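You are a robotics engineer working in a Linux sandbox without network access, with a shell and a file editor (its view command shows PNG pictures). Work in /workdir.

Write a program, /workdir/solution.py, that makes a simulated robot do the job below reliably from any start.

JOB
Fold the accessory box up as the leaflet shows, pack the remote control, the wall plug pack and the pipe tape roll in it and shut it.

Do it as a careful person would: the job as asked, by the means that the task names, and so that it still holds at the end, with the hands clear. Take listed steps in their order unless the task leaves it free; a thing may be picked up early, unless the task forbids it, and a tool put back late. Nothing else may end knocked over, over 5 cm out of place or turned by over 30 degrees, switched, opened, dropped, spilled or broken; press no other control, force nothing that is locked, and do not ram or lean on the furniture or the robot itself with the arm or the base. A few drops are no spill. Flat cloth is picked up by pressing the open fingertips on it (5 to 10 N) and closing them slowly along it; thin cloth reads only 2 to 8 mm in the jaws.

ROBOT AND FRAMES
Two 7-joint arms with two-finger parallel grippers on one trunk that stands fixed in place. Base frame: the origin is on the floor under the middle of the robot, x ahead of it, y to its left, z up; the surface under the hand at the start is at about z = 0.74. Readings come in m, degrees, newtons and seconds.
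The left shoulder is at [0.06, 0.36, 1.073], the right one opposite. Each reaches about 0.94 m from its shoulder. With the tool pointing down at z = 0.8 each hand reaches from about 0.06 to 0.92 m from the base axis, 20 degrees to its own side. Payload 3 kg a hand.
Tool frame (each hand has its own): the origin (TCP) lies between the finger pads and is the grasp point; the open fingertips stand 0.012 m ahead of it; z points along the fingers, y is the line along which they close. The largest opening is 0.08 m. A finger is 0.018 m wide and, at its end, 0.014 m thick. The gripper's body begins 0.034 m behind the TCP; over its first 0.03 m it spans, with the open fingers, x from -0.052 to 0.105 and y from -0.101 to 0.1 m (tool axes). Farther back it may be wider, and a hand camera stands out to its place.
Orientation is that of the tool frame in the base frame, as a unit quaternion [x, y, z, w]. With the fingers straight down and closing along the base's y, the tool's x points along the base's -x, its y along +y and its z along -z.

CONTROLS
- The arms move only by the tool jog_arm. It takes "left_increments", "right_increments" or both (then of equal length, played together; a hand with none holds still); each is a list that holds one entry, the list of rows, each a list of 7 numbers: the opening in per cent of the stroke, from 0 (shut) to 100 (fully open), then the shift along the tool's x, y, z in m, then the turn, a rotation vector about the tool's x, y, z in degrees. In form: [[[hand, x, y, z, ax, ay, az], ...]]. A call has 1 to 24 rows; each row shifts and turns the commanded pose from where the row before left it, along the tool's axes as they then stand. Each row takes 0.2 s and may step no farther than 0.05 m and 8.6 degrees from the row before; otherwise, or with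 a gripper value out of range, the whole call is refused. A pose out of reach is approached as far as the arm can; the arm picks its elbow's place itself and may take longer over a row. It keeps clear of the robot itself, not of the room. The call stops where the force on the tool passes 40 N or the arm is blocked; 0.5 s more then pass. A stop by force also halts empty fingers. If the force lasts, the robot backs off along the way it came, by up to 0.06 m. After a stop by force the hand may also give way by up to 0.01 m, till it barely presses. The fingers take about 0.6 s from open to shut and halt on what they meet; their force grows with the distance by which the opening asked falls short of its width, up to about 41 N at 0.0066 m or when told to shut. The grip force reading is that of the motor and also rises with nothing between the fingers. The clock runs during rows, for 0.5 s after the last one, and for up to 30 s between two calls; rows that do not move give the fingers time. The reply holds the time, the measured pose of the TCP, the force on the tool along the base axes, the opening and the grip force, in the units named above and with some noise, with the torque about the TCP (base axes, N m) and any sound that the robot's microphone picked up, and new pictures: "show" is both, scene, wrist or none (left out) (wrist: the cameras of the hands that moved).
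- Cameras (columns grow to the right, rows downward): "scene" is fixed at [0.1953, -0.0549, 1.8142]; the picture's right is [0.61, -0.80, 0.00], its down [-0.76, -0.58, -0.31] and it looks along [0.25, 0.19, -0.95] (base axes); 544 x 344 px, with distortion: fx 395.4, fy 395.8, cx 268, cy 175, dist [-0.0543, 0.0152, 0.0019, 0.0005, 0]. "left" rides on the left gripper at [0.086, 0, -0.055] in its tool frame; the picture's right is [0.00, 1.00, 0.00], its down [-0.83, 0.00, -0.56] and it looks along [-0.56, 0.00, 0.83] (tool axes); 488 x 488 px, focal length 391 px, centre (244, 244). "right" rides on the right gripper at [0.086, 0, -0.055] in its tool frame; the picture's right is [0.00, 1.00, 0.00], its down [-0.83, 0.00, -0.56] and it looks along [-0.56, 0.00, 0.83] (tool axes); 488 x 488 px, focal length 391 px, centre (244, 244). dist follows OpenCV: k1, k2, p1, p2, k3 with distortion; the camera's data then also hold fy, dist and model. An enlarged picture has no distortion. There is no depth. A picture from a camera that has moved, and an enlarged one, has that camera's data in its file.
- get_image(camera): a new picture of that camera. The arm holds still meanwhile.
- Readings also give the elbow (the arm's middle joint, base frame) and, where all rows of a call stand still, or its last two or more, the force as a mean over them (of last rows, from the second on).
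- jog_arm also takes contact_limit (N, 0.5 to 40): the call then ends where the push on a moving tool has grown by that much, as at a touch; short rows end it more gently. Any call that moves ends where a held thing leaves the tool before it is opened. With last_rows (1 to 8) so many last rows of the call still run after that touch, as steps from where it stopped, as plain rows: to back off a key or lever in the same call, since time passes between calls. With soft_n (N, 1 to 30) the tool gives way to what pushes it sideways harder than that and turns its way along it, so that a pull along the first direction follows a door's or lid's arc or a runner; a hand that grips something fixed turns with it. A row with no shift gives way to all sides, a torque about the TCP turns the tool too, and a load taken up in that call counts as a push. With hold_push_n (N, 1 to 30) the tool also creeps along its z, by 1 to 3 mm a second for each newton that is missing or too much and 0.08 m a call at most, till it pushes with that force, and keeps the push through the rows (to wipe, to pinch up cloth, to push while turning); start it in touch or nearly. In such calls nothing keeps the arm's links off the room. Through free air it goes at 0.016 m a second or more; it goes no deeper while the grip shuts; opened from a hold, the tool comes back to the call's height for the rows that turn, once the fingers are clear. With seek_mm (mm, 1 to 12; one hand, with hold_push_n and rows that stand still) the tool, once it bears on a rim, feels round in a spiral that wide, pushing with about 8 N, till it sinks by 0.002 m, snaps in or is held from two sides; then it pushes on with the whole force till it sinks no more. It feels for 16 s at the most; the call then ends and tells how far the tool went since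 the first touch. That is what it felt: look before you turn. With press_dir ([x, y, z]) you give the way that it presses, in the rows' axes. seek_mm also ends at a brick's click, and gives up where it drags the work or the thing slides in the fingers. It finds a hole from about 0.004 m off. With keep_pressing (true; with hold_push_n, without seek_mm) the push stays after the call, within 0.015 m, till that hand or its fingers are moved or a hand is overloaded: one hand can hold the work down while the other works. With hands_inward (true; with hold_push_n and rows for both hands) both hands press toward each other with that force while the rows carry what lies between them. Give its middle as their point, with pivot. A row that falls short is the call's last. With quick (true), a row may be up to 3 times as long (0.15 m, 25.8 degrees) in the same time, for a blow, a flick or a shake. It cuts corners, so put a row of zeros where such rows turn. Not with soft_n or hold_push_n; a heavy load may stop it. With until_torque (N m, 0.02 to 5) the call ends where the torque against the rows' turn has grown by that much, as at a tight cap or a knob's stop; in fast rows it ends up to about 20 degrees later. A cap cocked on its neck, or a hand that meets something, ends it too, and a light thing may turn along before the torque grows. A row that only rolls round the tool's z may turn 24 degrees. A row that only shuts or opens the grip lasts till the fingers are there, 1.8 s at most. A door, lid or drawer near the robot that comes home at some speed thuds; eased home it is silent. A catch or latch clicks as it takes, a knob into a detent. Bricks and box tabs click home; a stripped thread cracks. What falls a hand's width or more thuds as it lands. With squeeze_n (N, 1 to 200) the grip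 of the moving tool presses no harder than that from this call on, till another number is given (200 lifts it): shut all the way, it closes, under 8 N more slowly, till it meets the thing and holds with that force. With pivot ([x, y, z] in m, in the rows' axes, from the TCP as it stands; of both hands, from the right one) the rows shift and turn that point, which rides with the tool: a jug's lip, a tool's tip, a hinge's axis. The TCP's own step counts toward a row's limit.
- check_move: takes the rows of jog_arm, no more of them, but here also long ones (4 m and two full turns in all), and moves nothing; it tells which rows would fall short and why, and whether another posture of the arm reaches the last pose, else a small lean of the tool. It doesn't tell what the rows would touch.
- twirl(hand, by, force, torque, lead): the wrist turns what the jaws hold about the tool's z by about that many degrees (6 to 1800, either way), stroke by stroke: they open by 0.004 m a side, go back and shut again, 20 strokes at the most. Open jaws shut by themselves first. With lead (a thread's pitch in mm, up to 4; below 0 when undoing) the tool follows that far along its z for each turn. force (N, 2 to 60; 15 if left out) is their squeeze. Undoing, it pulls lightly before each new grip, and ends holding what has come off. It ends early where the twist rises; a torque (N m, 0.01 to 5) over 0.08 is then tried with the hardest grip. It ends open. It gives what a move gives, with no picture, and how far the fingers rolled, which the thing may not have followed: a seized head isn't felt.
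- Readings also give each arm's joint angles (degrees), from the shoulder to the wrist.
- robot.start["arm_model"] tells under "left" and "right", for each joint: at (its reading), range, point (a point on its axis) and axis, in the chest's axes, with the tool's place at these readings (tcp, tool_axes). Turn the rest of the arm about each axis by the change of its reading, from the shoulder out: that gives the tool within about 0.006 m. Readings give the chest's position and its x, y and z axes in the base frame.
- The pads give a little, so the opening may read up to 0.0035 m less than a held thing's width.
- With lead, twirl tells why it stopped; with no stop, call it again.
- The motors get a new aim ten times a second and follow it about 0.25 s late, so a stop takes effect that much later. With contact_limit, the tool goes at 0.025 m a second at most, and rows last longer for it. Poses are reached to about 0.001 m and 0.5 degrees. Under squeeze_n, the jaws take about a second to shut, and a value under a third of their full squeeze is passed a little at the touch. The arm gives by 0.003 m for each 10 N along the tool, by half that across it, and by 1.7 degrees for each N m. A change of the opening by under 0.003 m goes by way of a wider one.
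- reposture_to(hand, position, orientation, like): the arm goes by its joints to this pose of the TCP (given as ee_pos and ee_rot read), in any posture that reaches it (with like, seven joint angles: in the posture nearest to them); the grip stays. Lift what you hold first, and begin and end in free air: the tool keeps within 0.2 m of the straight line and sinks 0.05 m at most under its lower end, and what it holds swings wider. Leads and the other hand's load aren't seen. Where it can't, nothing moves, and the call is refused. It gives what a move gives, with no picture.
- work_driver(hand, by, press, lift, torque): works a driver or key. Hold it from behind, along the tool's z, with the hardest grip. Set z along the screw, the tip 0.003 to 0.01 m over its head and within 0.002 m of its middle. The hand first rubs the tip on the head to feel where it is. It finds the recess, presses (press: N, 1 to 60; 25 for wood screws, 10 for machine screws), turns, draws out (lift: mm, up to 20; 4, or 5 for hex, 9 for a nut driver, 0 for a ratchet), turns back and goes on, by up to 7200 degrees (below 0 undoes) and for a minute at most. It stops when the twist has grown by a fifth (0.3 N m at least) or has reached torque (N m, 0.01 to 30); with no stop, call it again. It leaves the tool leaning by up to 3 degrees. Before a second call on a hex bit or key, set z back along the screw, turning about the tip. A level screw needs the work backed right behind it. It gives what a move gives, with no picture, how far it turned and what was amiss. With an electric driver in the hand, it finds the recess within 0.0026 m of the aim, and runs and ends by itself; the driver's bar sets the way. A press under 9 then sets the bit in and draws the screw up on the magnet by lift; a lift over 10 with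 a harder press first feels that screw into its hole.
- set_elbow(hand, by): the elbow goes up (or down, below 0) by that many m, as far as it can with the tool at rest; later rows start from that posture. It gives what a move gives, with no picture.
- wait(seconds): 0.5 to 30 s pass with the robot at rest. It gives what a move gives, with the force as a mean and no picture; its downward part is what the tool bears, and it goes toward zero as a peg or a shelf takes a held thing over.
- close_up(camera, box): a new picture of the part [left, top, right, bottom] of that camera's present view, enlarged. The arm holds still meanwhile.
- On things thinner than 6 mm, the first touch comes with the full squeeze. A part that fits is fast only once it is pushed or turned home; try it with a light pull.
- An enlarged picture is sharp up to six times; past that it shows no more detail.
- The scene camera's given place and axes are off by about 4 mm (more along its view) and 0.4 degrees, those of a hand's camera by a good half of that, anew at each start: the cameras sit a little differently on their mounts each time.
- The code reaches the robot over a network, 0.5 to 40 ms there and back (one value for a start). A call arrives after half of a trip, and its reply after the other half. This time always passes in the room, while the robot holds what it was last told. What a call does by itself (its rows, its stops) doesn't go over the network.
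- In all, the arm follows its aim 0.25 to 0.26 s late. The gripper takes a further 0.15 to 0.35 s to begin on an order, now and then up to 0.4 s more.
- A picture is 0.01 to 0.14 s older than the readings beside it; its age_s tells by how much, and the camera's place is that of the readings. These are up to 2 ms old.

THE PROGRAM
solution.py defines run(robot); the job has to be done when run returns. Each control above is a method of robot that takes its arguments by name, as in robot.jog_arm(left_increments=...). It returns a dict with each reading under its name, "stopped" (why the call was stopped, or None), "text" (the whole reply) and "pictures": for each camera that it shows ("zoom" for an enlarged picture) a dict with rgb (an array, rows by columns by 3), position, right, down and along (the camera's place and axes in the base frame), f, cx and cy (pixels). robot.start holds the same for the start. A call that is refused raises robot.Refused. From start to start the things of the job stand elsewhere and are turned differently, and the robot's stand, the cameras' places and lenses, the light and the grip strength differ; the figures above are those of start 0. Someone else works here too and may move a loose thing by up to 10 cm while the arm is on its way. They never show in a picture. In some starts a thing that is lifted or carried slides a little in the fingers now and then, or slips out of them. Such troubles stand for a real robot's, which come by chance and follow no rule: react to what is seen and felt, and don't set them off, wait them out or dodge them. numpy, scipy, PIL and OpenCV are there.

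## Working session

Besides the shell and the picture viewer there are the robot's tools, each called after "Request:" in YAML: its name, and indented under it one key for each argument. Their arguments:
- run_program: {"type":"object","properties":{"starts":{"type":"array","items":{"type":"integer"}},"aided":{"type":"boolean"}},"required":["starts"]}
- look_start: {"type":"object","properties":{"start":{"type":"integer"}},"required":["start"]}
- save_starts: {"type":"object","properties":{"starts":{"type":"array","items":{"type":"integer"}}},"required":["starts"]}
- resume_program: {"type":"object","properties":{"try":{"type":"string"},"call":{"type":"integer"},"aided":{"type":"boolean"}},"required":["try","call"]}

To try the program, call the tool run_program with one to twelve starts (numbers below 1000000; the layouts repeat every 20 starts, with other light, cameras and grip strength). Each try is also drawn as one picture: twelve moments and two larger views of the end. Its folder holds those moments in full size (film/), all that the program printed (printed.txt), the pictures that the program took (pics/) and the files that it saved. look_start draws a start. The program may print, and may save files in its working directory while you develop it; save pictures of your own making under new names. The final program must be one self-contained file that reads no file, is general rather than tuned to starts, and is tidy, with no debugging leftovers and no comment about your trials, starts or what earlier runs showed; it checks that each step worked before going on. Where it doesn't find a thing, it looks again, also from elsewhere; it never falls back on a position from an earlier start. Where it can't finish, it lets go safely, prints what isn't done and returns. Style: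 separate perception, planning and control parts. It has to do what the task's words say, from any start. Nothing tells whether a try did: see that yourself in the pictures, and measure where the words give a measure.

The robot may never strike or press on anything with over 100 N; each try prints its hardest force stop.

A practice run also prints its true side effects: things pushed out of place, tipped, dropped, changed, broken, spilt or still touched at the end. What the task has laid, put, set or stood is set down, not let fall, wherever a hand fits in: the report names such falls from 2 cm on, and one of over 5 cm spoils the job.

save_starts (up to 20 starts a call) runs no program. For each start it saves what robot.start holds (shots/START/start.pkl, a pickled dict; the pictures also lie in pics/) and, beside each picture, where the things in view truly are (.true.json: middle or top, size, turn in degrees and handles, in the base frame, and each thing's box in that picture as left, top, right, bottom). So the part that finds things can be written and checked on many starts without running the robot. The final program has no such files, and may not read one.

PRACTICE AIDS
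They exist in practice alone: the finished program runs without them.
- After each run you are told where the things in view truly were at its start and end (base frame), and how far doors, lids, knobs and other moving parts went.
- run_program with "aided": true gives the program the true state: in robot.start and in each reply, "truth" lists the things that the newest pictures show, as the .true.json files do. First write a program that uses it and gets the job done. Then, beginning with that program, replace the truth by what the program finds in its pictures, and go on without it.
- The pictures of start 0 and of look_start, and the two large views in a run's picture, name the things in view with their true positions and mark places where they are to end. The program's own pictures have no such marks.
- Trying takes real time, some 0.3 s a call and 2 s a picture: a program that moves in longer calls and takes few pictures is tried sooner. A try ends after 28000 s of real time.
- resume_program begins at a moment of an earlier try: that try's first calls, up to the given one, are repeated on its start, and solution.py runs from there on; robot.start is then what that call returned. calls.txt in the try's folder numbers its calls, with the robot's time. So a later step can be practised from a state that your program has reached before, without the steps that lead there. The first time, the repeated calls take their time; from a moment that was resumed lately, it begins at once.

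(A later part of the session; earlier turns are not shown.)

Request:
run_program:
  starts: [100,101,102,103,104,105,106,107]
  aided: true

```text
start 100: the program ran to its end; ended at 1330 s after 675 calls; force stops 6, the hardest at 49 N; side effects: kit tape was dropped, not set down; wall plug pack was let fall 5 cm into its place; pipe tape roll was let fall 5 cm into its place; picture: runs/048_start100/film.png
truly, at the start (base frame, m): accessory box middle [0.394, 0.074, 0.741], turned -88.0 degrees; remote control middle [0.367, 0.462, 0.749], turned 127.0 degrees; accessory box inside top [0.398, 0.074, 0.743], turned -88.0 degrees; wall plug pack middle [0.417, -0.291, 0.751], turned 64.0 degrees; pipe tape roll middle [0.547, -0.165, 0.752], turned 112.0 degrees; accessory box right inner wall middle [0.402, -0.13, 0.741], turned to 0.0 degrees (shut 90.0, open 0.0); accessory box right back ear middle [0.49, -0.05, 0.741], turned to 0.0 degrees (shut 90.0, open 0.0); accessory box right wall top middle [0.401, -0.096, 0.741], turned to 0.0 degrees (shut 90.0, open 0.0); accessory box right lid wing middle [0.584, -0.034, 0.741], turned to 0.0 degrees (shut 90.0, open 0.0); accessory box right outer wall middle [0.399, -0.061, 0.741], turned to 0.0 degrees (shut 90.0, open 0.0); accessory box left back ear middle [0.48, 0.205, 0.741], turned to 0.0 degrees (shut 90.0, open 0.0); accessory box left lid wing middle [0.574, 0.196, 0.741], turned to 0.0 degrees (shut 90.0, open 0.0); accessory box left inner wall middle [0.385, 0.278, 0.741], turned to 0.0 degrees (shut 90.0, open 0.0); accessory box left wall top middle [0.387, 0.243, 0.741], turned to 0.0 degrees (shut 90.0, open 0.0); accessory box right front ear middle [0.307,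 -0.058, 0.741], turned to -0.0 degrees (shut 90.0, open 0.0); accessory box left outer wall middle [0.388, 0.208, 0.741], turned to 0.0 degrees (shut 90.0, open 0.0)
truly, at the end (base frame, m): accessory box middle [0.46, 0.0, 0.741], turned -90.0 degrees; remote control middle [0.497, 0.011, 0.752], turned 180.0 degrees; accessory box inside top [0.464, -0.001, 0.743], turned -90.0 degrees; wall plug pack middle [0.431, -0.003, 0.754], turned -90.0 degrees; pipe tape roll middle [0.439, -0.016, 0.777], turned 109.0 degrees; accessory box right lid wing middle [0.562, -0.091, 0.86], turned to 94.8 degrees (shut 90.0, open 0.0); accessory box left lid wing middle [0.562, 0.088, 0.86], turned to 97.7 degrees (shut 90.0, open 0.0); accessory box left wall top middle [0.46, 0.1, 0.805], turned to 80.5 degrees (shut 90.0, open 0.0); accessory box right wall top middle [0.46, -0.101, 0.805], turned to 81.2 degrees (shut 90.0, open 0.0); accessory box tuck flap middle [0.621, -0.001, 0.906], turned to 55.1 degrees (shut 90.0, open 0.0); accessory box right outer wall middle [0.46, -0.104, 0.773], turned to 89.6 degrees (shut 90.0, open 0.0); accessory box left outer wall middle [0.46, 0.103, 0.773], turned to 89.6 degrees (shut 90.0, open 0.0); accessory box left back ear middle [0.498, 0.1, 0.774], turned to 89.6 degrees (shut 90.0, open 0.0); accessory box right back ear middle [0.497, -0.101, 0.774], turned to 89.7 degrees (shut 90.0, open 0.0); accessory box left inner wall middle [0.46, 0.096, 0.775], turned to 98.7 degrees (shut 90.0, open 0.0); accessory box right inner wall middle [0.46, -0.097, 0.775], turned to 98.0 degrees (shut 90.0, open 0.0)
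truly, parts that move: accessory box right inner wall turns from 90 (shut) to 0 (open) degrees: 0 at the start, 0 to 109.9 on the way, 98 at the end; accessory box right back ear turns from 90 (shut) to 0 (open) degrees: 0 at the start, -4.2 to 159.7 on the way, 89.7 at the end; accessory box right wall top turns from 90 (shut) to 0 (open) degrees: 0 at the start, 0 to 81.2 on the way, 81.2 at the end; accessory box right lid wing turns from 90 (shut) to 0 (open) degrees: 0 at the start, 0 to 172 on the way, 94.8 at the end; accessory box right outer wall turns from 90 (shut) to 0 (open) degrees: 0 at the start, -2.6 to 90.5 on the way, 89.6 at the end; accessory box left back ear turns from 90 (shut) to 0 (open) degrees: 0 at the start, 0 to 158.5 on the way, 89.6 at the end; accessory box left lid wing turns from 90 (shut) to 0 (open) degrees: 0 at the start, -1.3 to 172 on the way, 97.7 at the end; accessory box left inner wall turns from 90 (shut) to 0 (open) degrees: 0 at the start, 0 to 110 on the way, 98.7 at the end
!!! INJECTED drop 1 of remote control at v 215
!!! FAIL 269 ['pack'] INJECTED drop
!!! INJECTED drop 2 of remote control at v 10
!!! FAIL 338 ['pack'] INJECTED drop
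!!! INJECTED drop 1 of wall plug pack at v 155
!!! FAIL 373 ['pack'] INJECTED drop
!!! INJECTED drop 2 of wall plug pack at v 78
!!! FAIL 444 ['pack'] INJECTED drop
!!! FAIL 477 ['pick_up', 'seek'] the wall plug pack is not seen
!!! GIVEUP wall plug pack the wall plug pack is not seen
!!! INJECTED drop 1 of pipe tape roll at v 135
!!! FAIL 527 ['pack'] INJECTED drop
!!! INJECTED drop 2 of pipe tape roll at v 21
!!! FAIL 599 ['pack'] INJECTED drop
!!! FAIL 613 ['lower_over_wall', 'go'] stopped in row 4 (right hand): the force on the tool passed its limit at 40 N (the readings are from
!!! FAIL 624 ['lower_over_wall', 'go'] stopped in row 4 (right hand): the force on the tool passed its limit at 43 N (the readings are from
!!! FAIL 635 ['lower_over_wall', 'go'] stopped in row 4 (right hand): the force on the tool passed its limit at 49 N (the readings are from
!!! FAIL 646 ['lower_over_wall', 'go'] stopped in row 4 (right hand): the force on the tool passed its limit at 44 N (the readings are from
!!! FAIL 657 ['lower_over_wall', 'go'] stopped in row 4 (right hand): the force on the tool passed its limit at 40 N (the readings are from
!!! FAIL 668 ['lower_over_wall', 'go'] stopped in row 4 (right hand): the force on the tool passed its limit at 42 N (the readings are from
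Gave up bringing the lid forward: stopped in row 4 (right hand): the force on the tool passed its limit at 42 N (the readings are from after the stop); the commanded pose is now the measured one. Not done: bringing the lid forward, shutting the lid.

start 101: the program ran to its end; ended at 1220 s after 621 calls; force stops 0; side effects: kit plugs was dropped, not set down; wall plug pack was let fall 7 cm into its place; picture: runs/048_start101/film.png
truly, at the start (base frame, m): accessory box middle [0.458, -0.015, 0.741], turned -87.0 degrees; remote control middle [0.672, 0.346, 0.749], turned 169.0 degrees; accessory box inside top [0.462, -0.015, 0.743], turned -87.0 degrees; wall plug pack middle [0.729, -0.217, 0.751], turned 1.0 degrees; pipe tape roll middle [0.408, -0.331, 0.752], turned 105.0 degrees; accessory box left lid wing middle [0.638, 0.109, 0.741], turned to 0.0 degrees (shut 90.0, open 0.0); accessory box left back ear middle [0.544, 0.116, 0.741], turned to 0.0 degrees (shut 90.0, open 0.0); accessory box lid middle [0.643, -0.007, 0.741], turned to -0.0 degrees (shut 90.0, open 0.0); accessory box left wall top middle [0.451, 0.155, 0.741], turned to 0.0 degrees (shut 90.0, open 0.0); accessory box left inner wall middle [0.449, 0.189, 0.741], turned to 0.0 degrees (shut 90.0, open 0.0); accessory box left outer wall middle [0.452, 0.12, 0.741], turned to 0.0 degrees (shut 90.0, open 0.0); accessory box back wall middle [0.551, -0.011, 0.741], turned to -0.0 degrees (shut 90.0, open 0.0); accessory box tuck flap middle [0.73, -0.003, 0.741], turned to -0.0 degrees (shut 90.0, open 0.0); accessory box right inner wall middle [0.467, -0.219, 0.741], turned to 0.0 degrees (shut 90.0, open 0.0); accessory box right wall top middle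 [0.466, -0.185, 0.741], turned to 0.0 degrees (shut 90.0, open 0.0); accessory box right outer wall middle [0.464, -0.15, 0.741], turned to 0.0 degrees (shut 90.0, open 0.0)
truly, at the end (base frame, m): accessory box middle [0.462, 0.005, 0.741], turned -85.0 degrees; wall plug pack middle [0.428, -0.123, 0.775], turned 96.0 degrees; pipe tape roll middle [0.425, -0.217, 0.752], turned 107.0 degrees; accessory box left wall top middle [0.453, 0.105, 0.805], turned to 81.8 degrees (shut 90.0, open 0.0); accessory box right wall top middle [0.472, -0.095, 0.805], turned to 80.1 degrees (shut 90.0, open 0.0); accessory box left lid wing middle [0.454, 0.092, 0.786], turned to 101.2 degrees (shut 90.0, open 0.0); accessory box right lid wing middle [0.47, -0.085, 0.786], turned to 94.9 degrees (shut 90.0, open 0.0); accessory box left outer wall middle [0.453, 0.108, 0.773], turned to 89.6 degrees (shut 90.0, open 0.0); accessory box left inner wall middle [0.453, 0.101, 0.774], turned to 97.5 degrees (shut 90.0, open 0.0); accessory box right outer wall middle [0.472, -0.098, 0.773], turned to 89.6 degrees (shut 90.0, open 0.0); accessory box right front ear middle [0.435, -0.098, 0.775], turned to 89.8 degrees (shut 90.0, open 0.0); accessory box right inner wall middle [0.472, -0.091, 0.775], turned to 99.2 degrees (shut 90.0, open 0.0); accessory box left front ear middle [0.416, 0.101, 0.775], turned to 89.9 degrees (shut 90.0, open 0.0); accessory box lid middle [0.465, 0.005, 0.809], turned to 86.1 degrees (shut 90.0, open 0.0); accessory box tuck flap middle [0.404, 0.0, 0.785], turned to 91.4 degrees (shut 90.0, open 0.0); accessory box back wall middle [0.524, 0.011, 0.773], turned to 89.6 degrees (shut 90.0, open 0.0)
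truly, parts that move: accessory box left lid wing turns from 90 (shut) to 0 (open) degrees: 0 at the start, -1.4 to 172 on the way, 101.2 at the end; accessory box left back ear turns from 90 (shut) to 0 (open) degrees: 0 at the start, 0 to 157.8 on the way, 89.5 at the end; accessory box lid turns from 90 (shut) to 0 (open) degrees: -0 at the start, -90.1 to 87.3 on the way, 86.1 at the end; accessory box left wall top turns from 90 (shut) to 0 (open) degrees: 0 at the start, 0 to 92.3 on the way, 81.8 at the end; accessory box left inner wall turns from 90 (shut) to 0 (open) degrees: 0 at the start, 0 to 109.8 on the way, 97.5 at the end; accessory box left outer wall turns from 90 (shut) to 0 (open) degrees: 0 at the start, -0.3 to 90.5 on the way, 89.6 at the end; accessory box back wall turns from 90 (shut) to 0 (open) degrees: -0 at the start, -0 to 139.6 on the way, 89.6 at the end; accessory box tuck flap turns from 90 (shut) to 0 (open) degrees: -0 at the start, -1.6 to 108.9 on the way, 91.4 at the end
!!! FAIL 232 ['pack', 'go'] stopped in row 10 (left hand): the held thing left the tool; the commanded pose is now the measured 
!!! INJECTED drop 2 of remote control at v 38
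!!! FAIL 258 ['pack'] INJECTED drop
!!! GIVEUP remote control the remote control is not seen
!!! INJECTED drop 1 of wall plug pack at v 175
!!! FAIL 337 ['pack'] INJECTED drop
!!! INJECTED drop 2 of wall plug pack at v 115
!!! FAIL 406 ['pack'] INJECTED drop
!!! FAIL 439 ['pick_up', 'seek'] the wall plug pack is not seen
!!! GIVEUP wall plug pack the wall plug pack is not seen
!!! FAIL 487 ['pack', 'go'] stopped in row 7 (right hand): the held thing left the tool; the commanded pose is now the measured 
!!! GIVEUP pipe tape roll the pipe tape roll could not be brought into the box
The box is folded, packed and shut.

start 102: the program ran to its end; ended at 1182 s after 606 calls; force stops 0; side effects: kit plugs was dropped, not set down; kit tape was dropped, not set down; wall plug pack was let fall 7 cm into its place; pipe tape roll was let fall 5 cm into its place; picture: runs/048_start102/film.png
truly, at the start (base frame, m): accessory box middle [0.386, 0.0, 0.741], turned -62.0 degrees; remote control middle [0.53, 0.352, 0.749], turned -32.0 degrees; accessory box inside top [0.39, 0.002, 0.743], turned -62.0 degrees; wall plug pack middle [0.491, -0.41, 0.751], turned -62.0 degrees; pipe tape roll middle [0.603, -0.213, 0.752], turned -113.0 degrees; accessory box left lid wing middle [0.496, 0.189, 0.741], turned to 0.0 degrees (shut 90.0, open 0.0); accessory box tuck flap middle [0.627, 0.127, 0.741], turned to -0.0 degrees (shut 90.0, open 0.0); accessory box right inner wall middle [0.482, -0.181, 0.741], turned to 0.0 degrees (shut 90.0, open 0.0); accessory box lid middle [0.549, 0.086, 0.741], turned to -0.0 degrees (shut 90.0, open 0.0); accessory box right wall top middle [0.466, -0.15, 0.741], turned to 0.0 degrees (shut 90.0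, open 0.0); leaflet middle [0.793, 0.022, 0.873], turned -93.0 degrees; accessory box left back ear middle [0.408, 0.155, 0.741], turned to 0.0 degrees (shut 90.0, open 0.0); accessory box right back ear middle [0.527, -0.07, 0.741], turned to 0.0 degrees (shut 90.0, open 0.0); accessory box right outer wall middle [0.449, -0.119, 0.741], turned to 0.0 degrees (shut 90.0, open 0.0); accessory box back wall middle [0.469, 0.043, 0.741], turned to -0.0 degrees (shut 90.0, open 0.0); accessory box right lid wing middle [0.604, -0.015, 0.741], turned to 0.0 degrees (shut 90.0, open 0.0)
truly, at the end (base frame, m): accessory box left wall top middle [0.455, 0.103, 0.805], turned to 80.5 degrees (shut 90.0, open 0.0); accessory box right wall top middle [0.471, -0.097, 0.805], turned to 81.1 degrees (shut 90.0, open 0.0); accessory box left outer wall middle [0.455, 0.106, 0.773], turned to 89.6 degrees (shut 90.0, open 0.0); accessory box left lid wing middle [0.46, 0.092, 0.779], turned to 97.3 degrees (shut 90.0, open 0.0); accessory box left inner wall middle [0.455, 0.099, 0.775], turned to 98.7 degrees (shut 90.0, open 0.0); accessory box right outer wall middle [0.472, -0.1, 0.773], turned to 89.6 degrees (shut 90.0, open 0.0); accessory box right lid wing middle [0.474, -0.086, 0.779], turned to 96.3 degrees (shut 90.0, open 0.0); accessory box right front ear middle [0.434, -0.099, 0.775], turned to 89.8 degrees (shut 90.0, open 0.0); accessory box right inner wall middle [0.471, -0.093, 0.775], turned to 98.2 degrees (shut 90.0, open 0.0); accessory box left front ear middle [0.418, 0.1, 0.775], turned to 89.8 degrees (shut 90.0, open 0.0); accessory box lid middle [0.467, 0.004, 0.802], turned to 94.3 degrees (shut 90.0, open 0.0); accessory box back wall middle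 [0.526, 0.008, 0.773], turned to 87.9 degrees (shut 90.0, open 0.0); accessory box tuck flap middle [0.406, -0.001, 0.772], turned to 84.8 degrees (shut 90.0, open 0.0); accessory box front wall middle [0.398, -0.002, 0.773], turned to 83.7 degrees (shut 90.0, open 0.0)
truly, parts that move: accessory box left lid wing turns from 90 (shut) to 0 (open) degrees: 0 at the start, 0 to 172 on the way, 97.3 at the end; accessory box tuck flap turns from 90 (shut) to 0 (open) degrees: -0 at the start, -1.8 to 109.9 on the way, 84.8 at the end; accessory box right inner wall turns from 90 (shut) to 0 (open) degrees: 0 at the start, 0 to 110 on the way, 98.2 at the end; accessory box lid turns from 90 (shut) to 0 (open) degrees: -0 at the start, -90.6 to 94.3 on the way, 94.3 at the end; accessory box right wall top turns from 90 (shut) to 0 (open) degrees: 0 at the start, 0 to 81.1 on the way, 81.1 at the end; accessory box left back ear turns from 90 (shut) to 0 (open) degrees: 0 at the start, 0 to 157.9 on the way, 89.5 at the end; accessory box right back ear turns from 90 (shut) to 0 (open) degrees: 0 at the start, -3.9 to 156.8 on the way, 89.5 at the end; accessory box right outer wall turns from 90 (shut) to 0 (open) degrees: 0 at the start, -2.7 to 90.4 on the way, 89.6 at the end
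!!! INJECTED drop 1 of remote control at v 181
!!! FAIL 243 ['pack'] INJECTED drop
!!! INJECTED drop 2 of remote control at v 131
!!! FAIL 305 ['pack'] INJECTED drop
!!! INJECTED drop 1 of wall plug pack at v 157
!!! FAIL 399 ['pack'] INJECTED drop
!!! INJECTED drop 2 of wall plug pack at v 12
!!! FAIL 469 ['pack'] INJECTED drop
!!! INJECTED drop 1 of pipe tape roll at v 161
!!! FAIL 490 ['pack'] INJECTED drop
!!! INJECTED drop 2 of pipe tape roll at v 11
!!! FAIL 559 ['pack'] INJECTED drop
The box is folded, packed and shut.

start 103: the program ran to its end; ended at 1666 s after 853 calls; force stops 0; side effects: kit plugs was dropped, not set down; kit tape was dropped, not set down; wall plug pack was let fall 8 cm into its place; pipe tape roll was let fall 5 cm into its place; picture: runs/048_start103/film.png
truly, at the start (base frame, m): accessory box middle [0.47, 0.021, 0.741], turned -90.0 degrees; remote control middle [0.48, 0.391, 0.749], turned -99.0 degrees; accessory box inside top [0.474, 0.021, 0.743], turned -90.0 degrees; wall plug pack middle [0.726, -0.282, 0.751], turned -122.0 degrees; pipe tape roll middle [0.503, -0.321, 0.752], turned 91.0 degrees; accessory box right inner wall middle [0.471, -0.183, 0.741], turned to 0.0 degrees (shut 90.0, open 0.0); accessory box right wall top middle [0.471, -0.149, 0.741], turned to 0.0 degrees (shut 90.0, open 0.0); accessory box left lid wing middle [0.655, 0.138, 0.741], turned to 0.0 degrees (shut 90.0, open 0.0); accessory box right outer wall middle [0.471, -0.114, 0.741], turned to 0.0 degrees (shut 90.0, open 0.0); accessory box left back ear middle [0.561, 0.149, 0.741], turned to 0.0 degrees (shut 90.0, open 0.0); accessory box right back ear middle [0.563, -0.106, 0.741], turned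 to 0.0 degrees (shut 90.0, open 0.0); accessory box right front ear middle [0.379, -0.107, 0.741], turned to -0.0 degrees (shut 90.0, open 0.0); accessory box lid middle [0.654, 0.022, 0.741], turned to -0.0 degrees (shut 90.0, open 0.0); accessory box tuck flap middle [0.742, 0.023, 0.741], turned to -0.0 degrees (shut 90.0, open 0.0); accessory box left wall top middle [0.469, 0.191, 0.741], turned to 0.0 degrees (shut 90.0, open 0.0); accessory box left inner wall middle [0.469, 0.225, 0.741], turned to 0.0 degrees (shut 90.0, open 0.0)
truly, at the end (base frame, m): accessory box middle [0.464, 0.007, 0.741], turned -84.0 degrees; wall plug pack middle [0.431, -0.177, 0.751], turned 91.0 degrees; pipe tape roll middle [0.429, -0.156, 0.774], turned 91.0 degrees; accessory box left wall top middle [0.453, 0.107, 0.805], turned to 84.9 degrees (shut 90.0, open 0.0); accessory box right wall top middle [0.475, -0.093, 0.805], turned to 81.1 degrees (shut 90.0, open 0.0); accessory box left lid wing middle [0.453, 0.094, 0.786], turned to 101.0 degrees (shut 90.0, open 0.0); accessory box right lid wing middle [0.472, -0.082, 0.786], turned to 97.3 degrees (shut 90.0, open 0.0); accessory box left outer wall middle [0.453, 0.11, 0.773], turned to 89.6 degrees (shut 90.0, open 0.0); accessory box left inner wall middle [0.453, 0.103, 0.774], turned to 94.4 degrees (shut 90.0, open 0.0); accessory box right outer wall middle [0.475, -0.096, 0.773], turned to 89.6 degrees (shut 90.0, open 0.0); accessory box right front ear middle [0.437, -0.097, 0.774], turned to 89.6 degrees (shut 90.0, open 0.0); accessory box right inner wall middle [0.474, -0.089, 0.775], turned to 98.2 degrees (shut 90.0, open 0.0); accessory box left front ear middle [0.416, 0.102, 0.774], turned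 to 89.9 degrees (shut 90.0, open 0.0); accessory box lid middle [0.465, 0.007, 0.809], turned to 85.6 degrees (shut 90.0, open 0.0); accessory box back wall middle [0.525, 0.014, 0.773], turned to 90.4 degrees (shut 90.0, open 0.0); accessory box tuck flap middle [0.405, 0.001, 0.785], turned to 92.2 degrees (shut 90.0, open 0.0)
truly, parts that move: accessory box right inner wall turns from 90 (shut) to 0 (open) degrees: 0 at the start, 0 to 109.9 on the way, 98.2 at the end; accessory box right wall top turns from 90 (shut) to 0 (open) degrees: 0 at the start, 0 to 98.4 on the way, 81.1 at the end; accessory box left lid wing turns from 90 (shut) to 0 (open) degrees: 0 at the start, 0 to 172 on the way, 101 at the end; accessory box right outer wall turns from 90 (shut) to 0 (open) degrees: 0 at the start, -0.3 to 90.5 on the way, 89.6 at the end; accessory box left back ear turns from 90 (shut) to 0 (open) degrees: 0 at the start, -3.6 to 159.9 on the way, 89.5 at the end; accessory box right back ear turns from 90 (shut) to 0 (open) degrees: 0 at the start, 0 to 157 on the way, 89.5 at the end; accessory box right front ear turns from 90 (shut) to 0 (open) degrees: -0 at the start, -0 to 163.7 on the way, 89.6 at the end; accessory box lid turns from 90 (shut) to 0 (open) degrees: -0 at the start, -89.9 to 86.8 on the way, 85.6 at the end
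!!! INJECTED drop 1 of remote control at v 204
!!! FAIL 227 ['pack'] INJECTED drop
!!! INJECTED drop 2 of remote control at v 96
!!! FAIL 301 ['pack'] INJECTED drop
!!! FAIL 334 ['pick_up', 'seek'] the remote control is not seen
!!! GIVEUP remote control the remote control is not seen
!!! INJECTED drop 1 of wall plug pack at v 157
!!! FAIL 411 ['pack'] INJECTED drop
!!! INJECTED drop 2 of wall plug pack at v 121
!!! FAIL 481 ['pack'] INJECTED drop
!!! FAIL 514 ['pick_up', 'seek'] the wall plug pack is not seen
!!! GIVEUP wall plug pack the wall plug pack is not seen
!!! INJECTED drop 1 of pipe tape roll at v 159
!!! FAIL 564 ['pack'] INJECTED drop
!!! FAIL 689 ['pack'] the pipe tape roll could not be brought into the box
!!! GIVEUP pipe tape roll the pipe tape roll could not be brought into the box
The box is folded, packed and shut.

start 104: the program ran to its end; ended at 307 s after 159 calls; force stops 0; side effects: none; picture: runs/048_start104/film.png
truly, at the start (base frame, m): accessory box middle [0.356, 0.072, 0.741], turned -93.0 degrees; remote control middle [0.491, 0.435, 0.749], turned 2.0 degrees; accessory box inside top [0.36, 0.072, 0.743], turned -93.0 degrees; wall plug pack middle [0.409, -0.247, 0.751], turned 77.0 degrees; pipe tape roll middle [0.534, -0.16, 0.752], turned -155.0 degrees; accessory box right lid wing middle [0.535, -0.053, 0.741], turned to 0.0 degrees (shut 90.0, open 0.0); accessory box left back ear middle [0.454, 0.194, 0.741], turned to 0.0 degrees (shut 90.0, open 0.0); accessory box left inner wall middle [0.367, 0.276, 0.741], turned to 0.0 degrees (shut 90.0, open 0.0); accessory box left wall top middle [0.365, 0.242, 0.741], turned to 0.0 degrees (shut 90.0, open 0.0); accessory box left lid wing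 middle [0.547, 0.177, 0.741], turned to 0.0 degrees (shut 90.0, open 0.0); accessory box left outer wall middle [0.363, 0.207, 0.741], turned to 0.0 degrees (shut 90.0, open 0.0); accessory box right back ear middle [0.441, -0.06, 0.741], turned to 0.0 degrees (shut 90.0, open 0.0); accessory box tuck flap middle [0.628, 0.057, 0.741], turned to -0.0 degrees (shut 90.0, open 0.0); accessory box lid middle [0.54, 0.062, 0.741], turned to -0.0 degrees (shut 90.0, open 0.0); accessory box right inner wall middle [0.345, -0.132, 0.741], turned to 0.0 degrees (shut 90.0, open 0.0); accessory box left front ear middle [0.271, 0.204, 0.741], turned to -0.0 degrees (shut 90.0, open 0.0)
truly, at the end (base frame, m): accessory box middle [0.457, 0.002, 0.741], turned -88.0 degrees; remote control middle [0.491, 0.435, 0.749], turned 2.0 degrees; accessory box inside top [0.461, 0.002, 0.743], turned -88.0 degrees; wall plug pack middle [0.475, -0.401, 0.751], turned 77.0 degrees; pipe tape roll middle [0.634, -0.4, 0.752], turned -155.0 degrees; accessory box left lid wing middle [0.543, 0.121, 0.862], turned to 0.8 degrees (shut 90.0, open 0.0); accessory box right lid wing middle [0.552, -0.11, 0.862], turned to 0.4 degrees (shut 90.0, open 0.0); accessory box tuck flap middle [0.562, 0.006, 0.947], turned to 0.3 degrees (shut 90.0, open 0.0); accessory box lid middle [0.548, 0.006, 0.861], turned to 8.0 degrees (shut 90.0, open 0.0); accessory box left back ear middle [0.522, 0.132, 0.77], turned to 0.0 degrees (shut 90.0, open 0.0); accessory box right back ear middle [0.533, -0.123, 0.77], turned to 0.1 degrees (shut 90.0, open 0.0); accessory box right inner wall middle [0.465, -0.202, 0.742], turned to -0.0 degrees (shut 90.0, open 0.0); accessory box left inner wall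 middle [0.448, 0.206, 0.742], turned to -0.0 degrees (shut 90.0, open 0.0); accessory box left wall top middle [0.45, 0.172, 0.742], turned to -0.0 degrees (shut 90.0, open 0.0); accessory box right wall top middle [0.464, -0.168, 0.742], turned to -0.0 degrees (shut 90.0, open 0.0); accessory box right front ear middle [0.378, -0.129, 0.762], turned to -0.0 degrees (shut 90.0, open 0.0)
truly, parts that move: accessory box right lid wing turns from 90 (shut) to 0 (open) degrees: 0 at the start, 0 to 0.4 on the way, 0.4 at the end; accessory box left back ear turns from 90 (shut) to 0 (open) degrees: 0 at the start, 0 to 0.4 on the way, 0 at the end; accessory box left inner wall turns from 90 (shut) to 0 (open) degrees: 0 at the start, 0 to 0 on the way, -0 at the end; accessory box left wall top turns from 90 (shut) to 0 (open) degrees: 0 at the start, 0 to 0 on the way, -0 at the end; accessory box left lid wing turns from 90 (shut) to 0 (open) degrees: 0 at the start, 0 to 0.9 on the way, 0.8 at the end; accessory box left outer wall turns from 90 (shut) to 0 (open) degrees: 0 at the start, 0 to 0.5 on the way, 0 at the end; accessory box right back ear turns from 90 (shut) to 0 (open) degrees: 0 at the start, -3.8 to 0.3 on the way, 0.1 at the end; accessory box tuck flap turns from 90 (shut) to 0 (open) degrees: -0 at the start, -0 to 0.3 on the way, 0.3 at the end
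!!! FAIL 105 ['grip_upright_wall', 'go'] the left hand fell short of its aim
!!! FAIL 114 ['grip_upright_wall', 'go'] the left hand fell short of its aim
!!! FAIL 123 ['grip_upright_wall', 'go'] the left hand fell short of its aim
!!! FAIL 132 ['grip_upright_wall', 'go'] the left hand fell short of its aim
!!! FAIL 141 ['grip_upright_wall', 'go'] the left hand fell short of its aim
!!! FAIL 150 ['grip_upright_wall', 'go'] the left hand fell short of its aim
Gave up folding in the first two ears: the left hand fell short of its aim. Not done: folding in the first two ears, folding in the other two ears, locking the first side wall, locking the other side wall, folding the first lid wing, folding the other lid wing, folding the tuck flap, packing the remote control, making room beside the remote control, packing the wall plug pack, packing the pipe tape roll, bringing the lid forward, shutting the lid.

start 105: the program ran to its end; ended at 843 s after 403 calls; force stops 1, the hardest at 44 N; side effects: kit remote is still touched; picture: runs/048_start105/film.png
truly, at the start (base frame, m): accessory box middle [0.447, -0.026, 0.741], turned -91.0 degrees; remote control middle [0.367, 0.353, 0.749], turned -74.0 degrees; accessory box inside top [0.451, -0.026, 0.743], turned -91.0 degrees; wall plug pack middle [0.587, -0.264, 0.751], turned 143.0 degrees; pipe tape roll middle [0.488, -0.338, 0.752], turned 22.0 degrees; accessory box left back ear middle [0.541, 0.1, 0.741], turned to 0.0 degrees (shut 90.0, open 0.0); accessory box left lid wing middle [0.635, 0.086, 0.741], turned to 0.0 degrees (shut 90.0, open 0.0); accessory box right inner wall middle [0.443, -0.23, 0.741], turned to 0.0 degrees (shut 90.0, open 0.0); accessory box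 right back ear middle [0.536, -0.155, 0.741], turned to 0.0 degrees (shut 90.0, open 0.0); accessory box left outer wall middle [0.45, 0.109, 0.741], turned to 0.0 degrees (shut 90.0, open 0.0); accessory box left wall top middle [0.451, 0.144, 0.741], turned to 0.0 degrees (shut 90.0, open 0.0); accessory box right lid wing middle [0.63, -0.145, 0.741], turned to 0.0 degrees (shut 90.0, open 0.0); accessory box left inner wall middle [0.451, 0.178, 0.741], turned to 0.0 degrees (shut 90.0, open 0.0); accessory box right wall top middle [0.444, -0.195, 0.741], turned to 0.0 degrees (shut 90.0, open 0.0); accessory box back wall middle [0.54, -0.027, 0.741], turned to -0.0 degrees (shut 90.0, open 0.0); accessory box lid middle [0.632, -0.029, 0.741], turned to -0.0 degrees (shut 90.0, open 0.0)
truly, at the end (base frame, m): accessory box middle [0.46, 0.001, 0.741], turned -90.0 degrees; remote control middle [0.433, 0.034, 0.782], turned 0.0 degrees; accessory box inside top [0.464, 0.001, 0.743], turned -90.0 degrees; wall plug pack middle [0.632, -0.402, 0.751], turned 143.0 degrees; accessory box front wall middle [0.398, 0.002, 0.773], turned to 88.5 degrees (shut 90.0, open 0.0); accessory box left front ear middle [0.426, 0.102, 0.772], turned to 89.5 degrees (shut 90.0, open 0.0); accessory box left wall top middle [0.461, 0.102, 0.805], turned to 87.7 degrees (shut 90.0, open 0.0); accessory box left inner wall middle [0.461, 0.098, 0.774], turned to 91.7 degrees (shut 90.0, open 0.0); accessory box left outer wall middle [0.461, 0.105, 0.773], turned to 89.5 degrees (shut 90.0, open 0.0); accessory box left back ear middle [0.498, 0.101, 0.774], turned to 89.5 degrees (shut 90.0, open 0.0); accessory box back wall middle [0.525, 0.001, 0.773], turned to 84.1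 degrees (shut 90.0, open 0.0); accessory box right front ear middle [0.425, -0.099, 0.772], turned to 89.5 degrees (shut 90.0, open 0.0); accessory box right wall top middle [0.459, -0.099, 0.805], turned to 81.1 degrees (shut 90.0, open 0.0); accessory box right inner wall middle [0.459, -0.095, 0.775], turned to 98.2 degrees (shut 90.0, open 0.0); accessory box right outer wall middle [0.459, -0.102, 0.773], turned to 89.6 degrees (shut 90.0, open 0.0); accessory box left lid wing middle [0.561, 0.09, 0.861], turned to 97.6 degrees (shut 90.0, open 0.0)
truly, parts that move: accessory box left back ear turns from 90 (shut) to 0 (open) degrees: 0 at the start, 0 to 158.4 on the way, 89.5 at the end; accessory box left lid wing turns from 90 (shut) to 0 (open) degrees: 0 at the start, -0.9 to 172 on the way, 97.6 at the end; accessory box right inner wall turns from 90 (shut) to 0 (open) degrees: 0 at the start, 0 to 102.7 on the way, 98.2 at the end; accessory box right back ear turns from 90 (shut) to 0 (open) degrees: 0 at the start, -3.8 to 156.3 on the way, 89.6 at the end; accessory box left outer wall turns from 90 (shut) to 0 (open) degrees: 0 at the start, 0 to 90.6 on the way, 89.5 at the end; accessory box left wall top turns from 90 (shut) to 0 (open) degrees: 0 at the start, 0 to 93.4 on the way, 87.7 at the end; accessory box right lid wing turns from 90 (shut) to 0 (open) degrees: 0 at the start, 0 to 172 on the way, 96 at the end; accessory box left inner wall turns from 90 (shut) to 0 (open) degrees: 0 at the start, 0 to 106.9 on the way, 91.7 at the end
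!!! INJECTED drop 1 of remote control at v 213
!!! FAIL 256 ['pack'] INJECTED drop
!!! INJECTED drop 2 of remote control at v 87
!!! FAIL 327 ['pack'] INJECTED drop
!!! FAIL 360 ['pick_up', 'seek'] the remote control is not seen
!!! GIVEUP remote control the remote control is not seen
!!! GIVEUP shake stopped in row 4 (left hand): the force on the tool passed its limit at 44 N (the readings are from after the stop); the commanded pose is now the measured one
!!! ENDED 402 KeyError('left') ['pack:1790', 'look_into_box:1807', 'dev_item:2013', 'find_item:467', 'views:437', '__init__:244']

start 106: the program ran to its end; ended at 1291 s after 654 calls; force stops 0; side effects: kit plugs was dropped, not set down; kit tape was dropped, not set down; wall plug pack was let fall 6 cm into its place; pipe tape roll was let fall 7 cm into its place; picture: runs/048_start106/film.png
truly, at the start (base frame, m): accessory box middle [0.413, -0.012, 0.741], turned -82.0 degrees; remote control middle [0.498, 0.349, 0.749], turned 45.0 degrees; accessory box inside top [0.417, -0.012, 0.743], turned -82.0 degrees; wall plug pack middle [0.567, -0.33, 0.751], turned -175.0 degrees; pipe tape roll middle [0.397, -0.373, 0.752], turned -145.0 degrees; accessory box left lid wing middle [0.582, 0.127, 0.741], turned to 0.0 degrees (shut 90.0, open 0.0); accessory box left back ear middle [0.487, 0.126, 0.741], turned to 0.0 degrees (shut 90.0, open 0.0); accessory box lid middle [0.596, 0.012, 0.741], turned to -0.0 degrees (shut 90.0, open 0.0); accessory box back wall middle [0.506, 0.0, 0.741], turned to -0.0 degrees (shut 90.0, open 0.0); accessory box left wall top middle [0.391, 0.156, 0.741], turned to 0.0 degrees (shut 90.0, open 0.0); accessory box left outer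 wall middle [0.395, 0.122, 0.741], turned to 0.0 degrees (shut 90.0, open 0.0); accessory box tuck flap middle [0.683, 0.024, 0.741], turned to -0.0 degrees (shut 90.0, open 0.0); accessory box left inner wall middle [0.386, 0.19, 0.741], turned to 0.0 degrees (shut 90.0, open 0.0); accessory box right inner wall middle [0.44, -0.215, 0.741], turned to 0.0 degrees (shut 90.0, open 0.0); accessory box right wall top middle [0.436, -0.181, 0.741], turned to 0.0 degrees (shut 90.0, open 0.0); accessory box right back ear middle [0.521, -0.126, 0.741], turned to 0.0 degrees (shut 90.0, open 0.0)
truly, at the end (base frame, m): wall plug pack middle [0.432, -0.14, 0.751], turned -90.0 degrees; accessory box left wall top middle [0.458, 0.107, 0.805], turned to 79.5 degrees (shut 90.0, open 0.0); accessory box right wall top middle [0.475, -0.093, 0.805], turned to 81.1 degrees (shut 90.0, open 0.0); accessory box left outer wall middle [0.458, 0.11, 0.773], turned to 89.6 degrees (shut 90.0, open 0.0); accessory box left lid wing middle [0.464, 0.096, 0.779], turned to 97.5 degrees (shut 90.0, open 0.0); accessory box left inner wall middle [0.458, 0.103, 0.775], turned to 99.7 degrees (shut 90.0, open 0.0); accessory box right outer wall middle [0.475, -0.096, 0.773], turned to 89.6 degrees (shut 90.0, open 0.0); accessory box left front ear middle [0.42, 0.104, 0.775], turned to 89.6 degrees (shut 90.0, open 0.0); accessory box right front ear middle [0.437, -0.096, 0.775], turned to 89.8 degrees (shut 90.0, open 0.0); accessory box right lid wing middle [0.479, -0.082, 0.779], turned to 95.7 degrees (shut 90.0, open 0.0); accessory box right inner wall middle [0.474, -0.089, 0.775], turned to 98.1 degrees (shut 90.0, open 0.0); accessory box lid middle [0.472, 0.008, 0.802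], turned to 95.9 degrees (shut 90.0, open 0.0); accessory box back wall middle [0.53, 0.012, 0.773], turned to 86.3 degrees (shut 90.0, open 0.0); accessory box tuck flap middle [0.41, 0.002, 0.772], turned to 83.0 degrees (shut 90.0, open 0.0); accessory box front wall middle [0.401, 0.002, 0.773], turned to 83.6 degrees (shut 90.0, open 0.0)
truly, parts that move: accessory box left lid wing turns from 90 (shut) to 0 (open) degrees: 0 at the start, -0.5 to 172 on the way, 97.5 at the end; accessory box left back ear turns from 90 (shut) to 0 (open) degrees: 0 at the start, 0 to 159.1 on the way, 89.5 at the end; accessory box lid turns from 90 (shut) to 0 (open) degrees: -0 at the start, -91.7 to 95.9 on the way, 95.9 at the end; accessory box back wall turns from 90 (shut) to 0 (open) degrees: -0 at the start, -0 to 139.7 on the way, 86.3 at the end; accessory box left wall top turns from 90 (shut) to 0 (open) degrees: 0 at the start, 0 to 92.6 on the way, 79.5 at the end; accessory box left outer wall turns from 90 (shut) to 0 (open) degrees: 0 at the start, 0 to 90.5 on the way, 89.6 at the end; accessory box tuck flap turns from 90 (shut) to 0 (open) degrees: -0 at the start, -0.8 to 108.5 on the way, 83 at the end; accessory box left inner wall turns from 90 (shut) to 0 (open) degrees: 0 at the start, 0 to 110.5 on the way, 99.7 at the end
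!!! INJECTED drop 1 of remote control at v 202
!!! FAIL 224 ['pack'] INJECTED drop
!!! INJECTED drop 2 of remote control at v 106
!!! FAIL 286 ['pack'] INJECTED drop
!!! INJECTED drop 1 of wall plug pack at v 170
!!! FAIL 386 ['pack'] INJECTED drop
!!! INJECTED drop 2 of wall plug pack at v 129
!!! FAIL 455 ['pack'] INJECTED drop
!!! FAIL 488 ['pick_up', 'seek'] the wall plug pack is not seen
!!! GIVEUP wall plug pack the wall plug pack is not seen
!!! INJECTED drop 1 of pipe tape roll at v 167
!!! FAIL 538 ['pack'] INJECTED drop
!!! INJECTED drop 2 of pipe tape roll at v 38
!!! FAIL 607 ['pack'] INJECTED drop
The box is folded, packed and shut.

start 107: the program ran to its end; ended at 858 s after 411 calls; force stops 1, the hardest at 40 N; side effects: kit remote is still touched; remote control was let fall 5 cm into its place; picture: runs/048_start107/film.png
truly, at the start (base frame, m): accessory box middle [0.379, -0.05, 0.741], turned -65.0 degrees; remote control middle [0.603, 0.314, 0.749], turned -34.0 degrees; accessory box inside top [0.383, -0.049, 0.743], turned -65.0 degrees; wall plug pack middle [0.372, -0.399, 0.751], turned 35.0 degrees; pipe tape roll middle [0.331, -0.284, 0.752], turned -143.0 degrees; accessory box right inner wall middle [0.467, -0.235, 0.741], turned to 0.0 degrees (shut 90.0, open 0.0); accessory box right wall top middle [0.452, -0.204, 0.741], turned to 0.0 degrees (shut 90.0, open 0.0); accessory box right outer wall middle [0.437, -0.172, 0.741], turned to 0.0 degrees (shut 90.0, open 0.0); accessory box right front ear middle [0.351, -0.205, 0.741], turned to -0.0 degrees (shut 90.0, open 0.0); accessory box left lid wing middle [0.497, 0.134, 0.741], turned to 0.0 degrees (shut 90.0, open 0.0); accessory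 box tuck flap middle [0.625, 0.067, 0.741], turned to -0.0 degrees (shut 90.0, open 0.0); accessory box lid middle [0.546, 0.029, 0.741], turned to -0.0 degrees (shut 90.0, open 0.0); accessory box right back ear middle [0.517, -0.126, 0.741], turned to 0.0 degrees (shut 90.0, open 0.0); accessory box left back ear middle [0.407, 0.104, 0.741], turned to 0.0 degrees (shut 90.0, open 0.0); accessory box back wall middle [0.464, -0.01, 0.741], turned to -0.0 degrees (shut 90.0, open 0.0); leaflet middle [0.797, -0.036, 0.873], turned -88.0 degrees
truly, at the end (base frame, m): accessory box middle [0.461, -0.002, 0.741], turned -90.0 degrees; remote control middle [0.429, 0.031, 0.782], turned 0.0 degrees; accessory box inside top [0.465, -0.002, 0.743], turned -90.0 degrees; wall plug pack middle [0.372, -0.399, 0.751], turned 35.0 degrees; accessory box front wall middle [0.398, -0.001, 0.773], turned to 88.4 degrees (shut 90.0, open 0.0); accessory box left front ear middle [0.426, 0.099, 0.772], turned to 89.5 degrees (shut 90.0, open 0.0); accessory box left wall top middle [0.461, 0.099, 0.805], turned to 81.2 degrees (shut 90.0, open 0.0); accessory box left inner wall middle [0.461, 0.095, 0.775], turned to 98.1 degrees (shut 90.0, open 0.0); accessory box left outer wall middle [0.461, 0.102, 0.773], turned to 89.6 degrees (shut 90.0, open 0.0); accessory box left back ear middle [0.498, 0.099, 0.774], turned to 89.5 degrees (shut 90.0, open 0.0); accessory box back wall middle [0.526, -0.002, 0.773], turned to 83.8 degrees (shut 90.0, open 0.0); accessory box right front ear middle [0.426, -0.102, 0.772], turned to 89.5 degrees (shut 90.0, open 0.0); accessory box right wall top middle [0.461, -0.102, 0.805], turned to 81.4 degrees (shut 90.0, open 0.0); accessory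 box right inner wall middle [0.461, -0.098, 0.775], turned to 97.9 degrees (shut 90.0, open 0.0); accessory box right outer wall middle [0.461, -0.105, 0.773], turned to 89.6 degrees (shut 90.0, open 0.0); accessory box left lid wing middle [0.565, 0.087, 0.859], turned to 97.6 degrees (shut 90.0, open 0.0)
truly, parts that move: accessory box right inner wall turns from 90 (shut) to 0 (open) degrees: 0 at the start, 0 to 109.2 on the way, 97.9 at the end; accessory box right wall top turns from 90 (shut) to 0 (open) degrees: 0 at the start, 0 to 81.4 on the way, 81.4 at the end; accessory box right outer wall turns from 90 (shut) to 0 (open) degrees: 0 at the start, -3.2 to 90.5 on the way, 89.6 at the end; accessory box right front ear turns from 90 (shut) to 0 (open) degrees: -0 at the start, -0 to 161.3 on the way, 89.5 at the end; accessory box left lid wing turns from 90 (shut) to 0 (open) degrees: 0 at the start, 0 to 172 on the way, 97.6 at the end; accessory box tuck flap turns from 90 (shut) to 0 (open) degrees: -0 at the start, -1.7 to 99.9 on the way, 55.9 at the end; accessory box lid turns from 90 (shut) to 0 (open) degrees: -0 at the start, -90.5 to 14.6 on the way, -47.4 at the end; accessory box right back ear turns from 90 (shut) to 0 (open) degrees: 0 at the start, -2.5 to 159 on the way, 89.7 at the end
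!!! INJECTED drop 1 of remote control at v 195
!!! FAIL 265 ['pack'] INJECTED drop
!!! INJECTED drop 2 of remote control at v 35
!!! FAIL 335 ['pack'] INJECTED drop
!!! FAIL 368 ['pick_up', 'seek'] the remote control is not seen
!!! GIVEUP remote control the remote control is not seen
!!! GIVEUP shake stopped in row 3 (left hand): the force on the tool passed its limit at 40 N (the readings are from after the stop); the commanded pose is now the measured one
!!! ENDED 410 KeyError('left') ['pack:1790', 'look_into_box:1807', 'dev_item:2013', 'find_item:467', 'views:437', '__init__:244']
```

```bash
cd /workdir/dev; grep -n "" ../runs/048_start104/log.txt | sed -n '/^[0-9]*: 9[6-9] \|^[0-9]*:1[01][0-9] \|FAIL 1[01]/p' | cut -d: -f2- | cut -c1-260 | head -30; grep -A12 "^10[45] " ../runs/048_start104/calls.txt | head -5
```

```text
 96 211.2 swing_base_over:19<fold_back_wall:3 box[-2,0,48]y0t49 bw=67 fw=41 l=7 rbe=0 row=0 | r [-42.3,-69.9,123.8] F[1,0,1] o2.4 q-77,12,120,164,-15,18,-32
 97 213.0 swing_base_over:19<fold_back_wall:3 box[-20,-1,22]y0t19 fw=70 | r [-78.7,-70.7,71.9] F[0,0,1] o2.4 q-56,-8,121,162,57,12,-80
 98 214.9 set_down:1<swing_base_over:21 box[0,0,2]y0 fw=89 | r [-61.7,-70.0,30.5] F[0,-1,2] o2.4 q-68,-20,138,156,85,15,-101
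 99 217.1 drag:3<fold_back_wall:4 bw=68 fw=90 | r [-62.0,-70.4,30.5] F[-1,0,4] o2.4 q-80,-31,132,144,75,27,-104
100 220.4 go_to_lookout:3<go_to_lookouts:3 fw=89 l=8 | l [17.5,230.1,319.7] F[0,0,0] o0.0 q11,-22,7,141,3,60,-74 | r [-62.1,-70.2,30.5] F[-1,0,5] o2.4 q-80,-31,132,144,75,27,-105
101 221.8 go_to_lookout:5<go_to_lookouts:3  | l [17.3,229.9,320.1] F[0,0,0] o79.7 q11,-22,7,141,3,60,-74 | r [-62.1,-70.1,30.5] F[0,0,4] o2.4 q-80,-31,132,144,75,27,-105
102 222.7 fold_back_wall:5 
102 SEEN fit 0.91 bw 68/68 l 8/8 err [0.1, -0.3] 0.0
103 225.2 grip_upright_wall:1<hold:6  | l [-95.5,169.6,149.8] F[1,-1,0] o79.7 q9,-18,28,166,26,29,-77
104 226.8 grip_upright_wall:2<hold:6 box[-1,0,2]y0 | l [-94.9,89.2,117.3] F[0,-1,-1] o35.8 q8,-3,36,159,15,21,-60 | r [-62.4,-70.3,30.4] F[0,0,4] o2.4 q-80,-31,132,144,75,27,-104
105 227.8 grip_upright_wall:2<hold:6  | r [-62.3,-70.3,30.4] F[-1,1,4] o2.4 q-80,-31,132,144,75,27,-104
!!! FAIL 105 ['grip_upright_wall', 'go'] the left hand fell short of its aim
106 228.8 withdraw:13  | l [-94.8,89.2,118.7] F[0,1,0] o35.8 q8,-3,36,159,15,21,-60
107 230.5 withdraw:16  | l [-95.7,137.5,137.1] F[-1,0,0] o35.8 q9,-12,31,164,24,25,-71 | r [-62.3,-70.4,30.4] F[0,0,5] o2.4 q-80,-31,132,144,75,27,-105
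108 231.5 set_down:1<withdraw:18  | r [-62.4,-70.4,30.4] F[-2,-1,6] o2.4 q-80,-31,132,144,75,27,-105
109 233.1 go_to_lookout:3<go_to_lookouts:3 box[0,0,2]y0 | l [17.2,230.3,320.6] F[0,-1,0] o35.8 q11,-22,6,141,3,60,-74
110 234.2 go_to_lookout:5<go_to_lookouts:3  | l [17.1,230.5,320.2] F[0,0,0] o80.2 q11,-22,6,141,3,60,-74
111 235.1 look_again:5 box[-1,0,2]y0
111 SEEN fit 0.92 bw 68/68 l 8/8 t -1/? low 1/0 liw -4/? row 0/0 riw -0/-0 err [-0.9, 0.1] 0.0
112 238.5 grip_upright_wall:1<hold:6  | l [-95.0,170.0,150.3] F[0,0,0] o80.2 q9,-18,28,166,26,29,-78
113 240.1 grip_upright_wall:2<hold:6  | l [-95.3,90.5,118.6] F[0,1,0] o35.5 q8,-3,37,159,16,21,-61
114 241.2 grip_upright_wall:2<hold:6 
!!! FAIL 114 ['grip_upright_wall', 'go'] the left hand fell short of its aim
115 242.1 withdraw:13  | l [-95.3,90.7,119.5] F[0,0,1] o35.5 q8,-3,37,159,16,21,-61
116 243.8 withdraw:16  | l [-95.1,136.9,136.6] F[0,1,0] o35.5 q9,-12,32,164,24,25,-72
117 244.8 set_down:1<withdraw:18  | l [-95.6,136.7,136.6] F[0,0,0] o35.5 q9,-12,32,164,24,25,-71
118 246.5 go_to_lookout:3<go_to_lookouts:3 box[0,0,2]y0 | l [17.1,229.8,320.2] F[1,0,0] o35.5 q11,-22,7,141,3,60,-74 | r [-62.3,-70.3,30.4] F[-1,0,4] o2.4 q-80,-31,132,144,75,27,-105
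119 248.1 go_to_lookout:5<go_to_lookouts:3 box[-1,0,2]y0 | l [17.1,229.9,320.1] F[0,0,0] o79.8 q11,-22,7,141,3,60,-74
104 226.8 s jog_arm
105 227.8 s wait
106 228.8 s jog_arm
107 230.5 s jog_arm
108 231.5 s jog_arm
```

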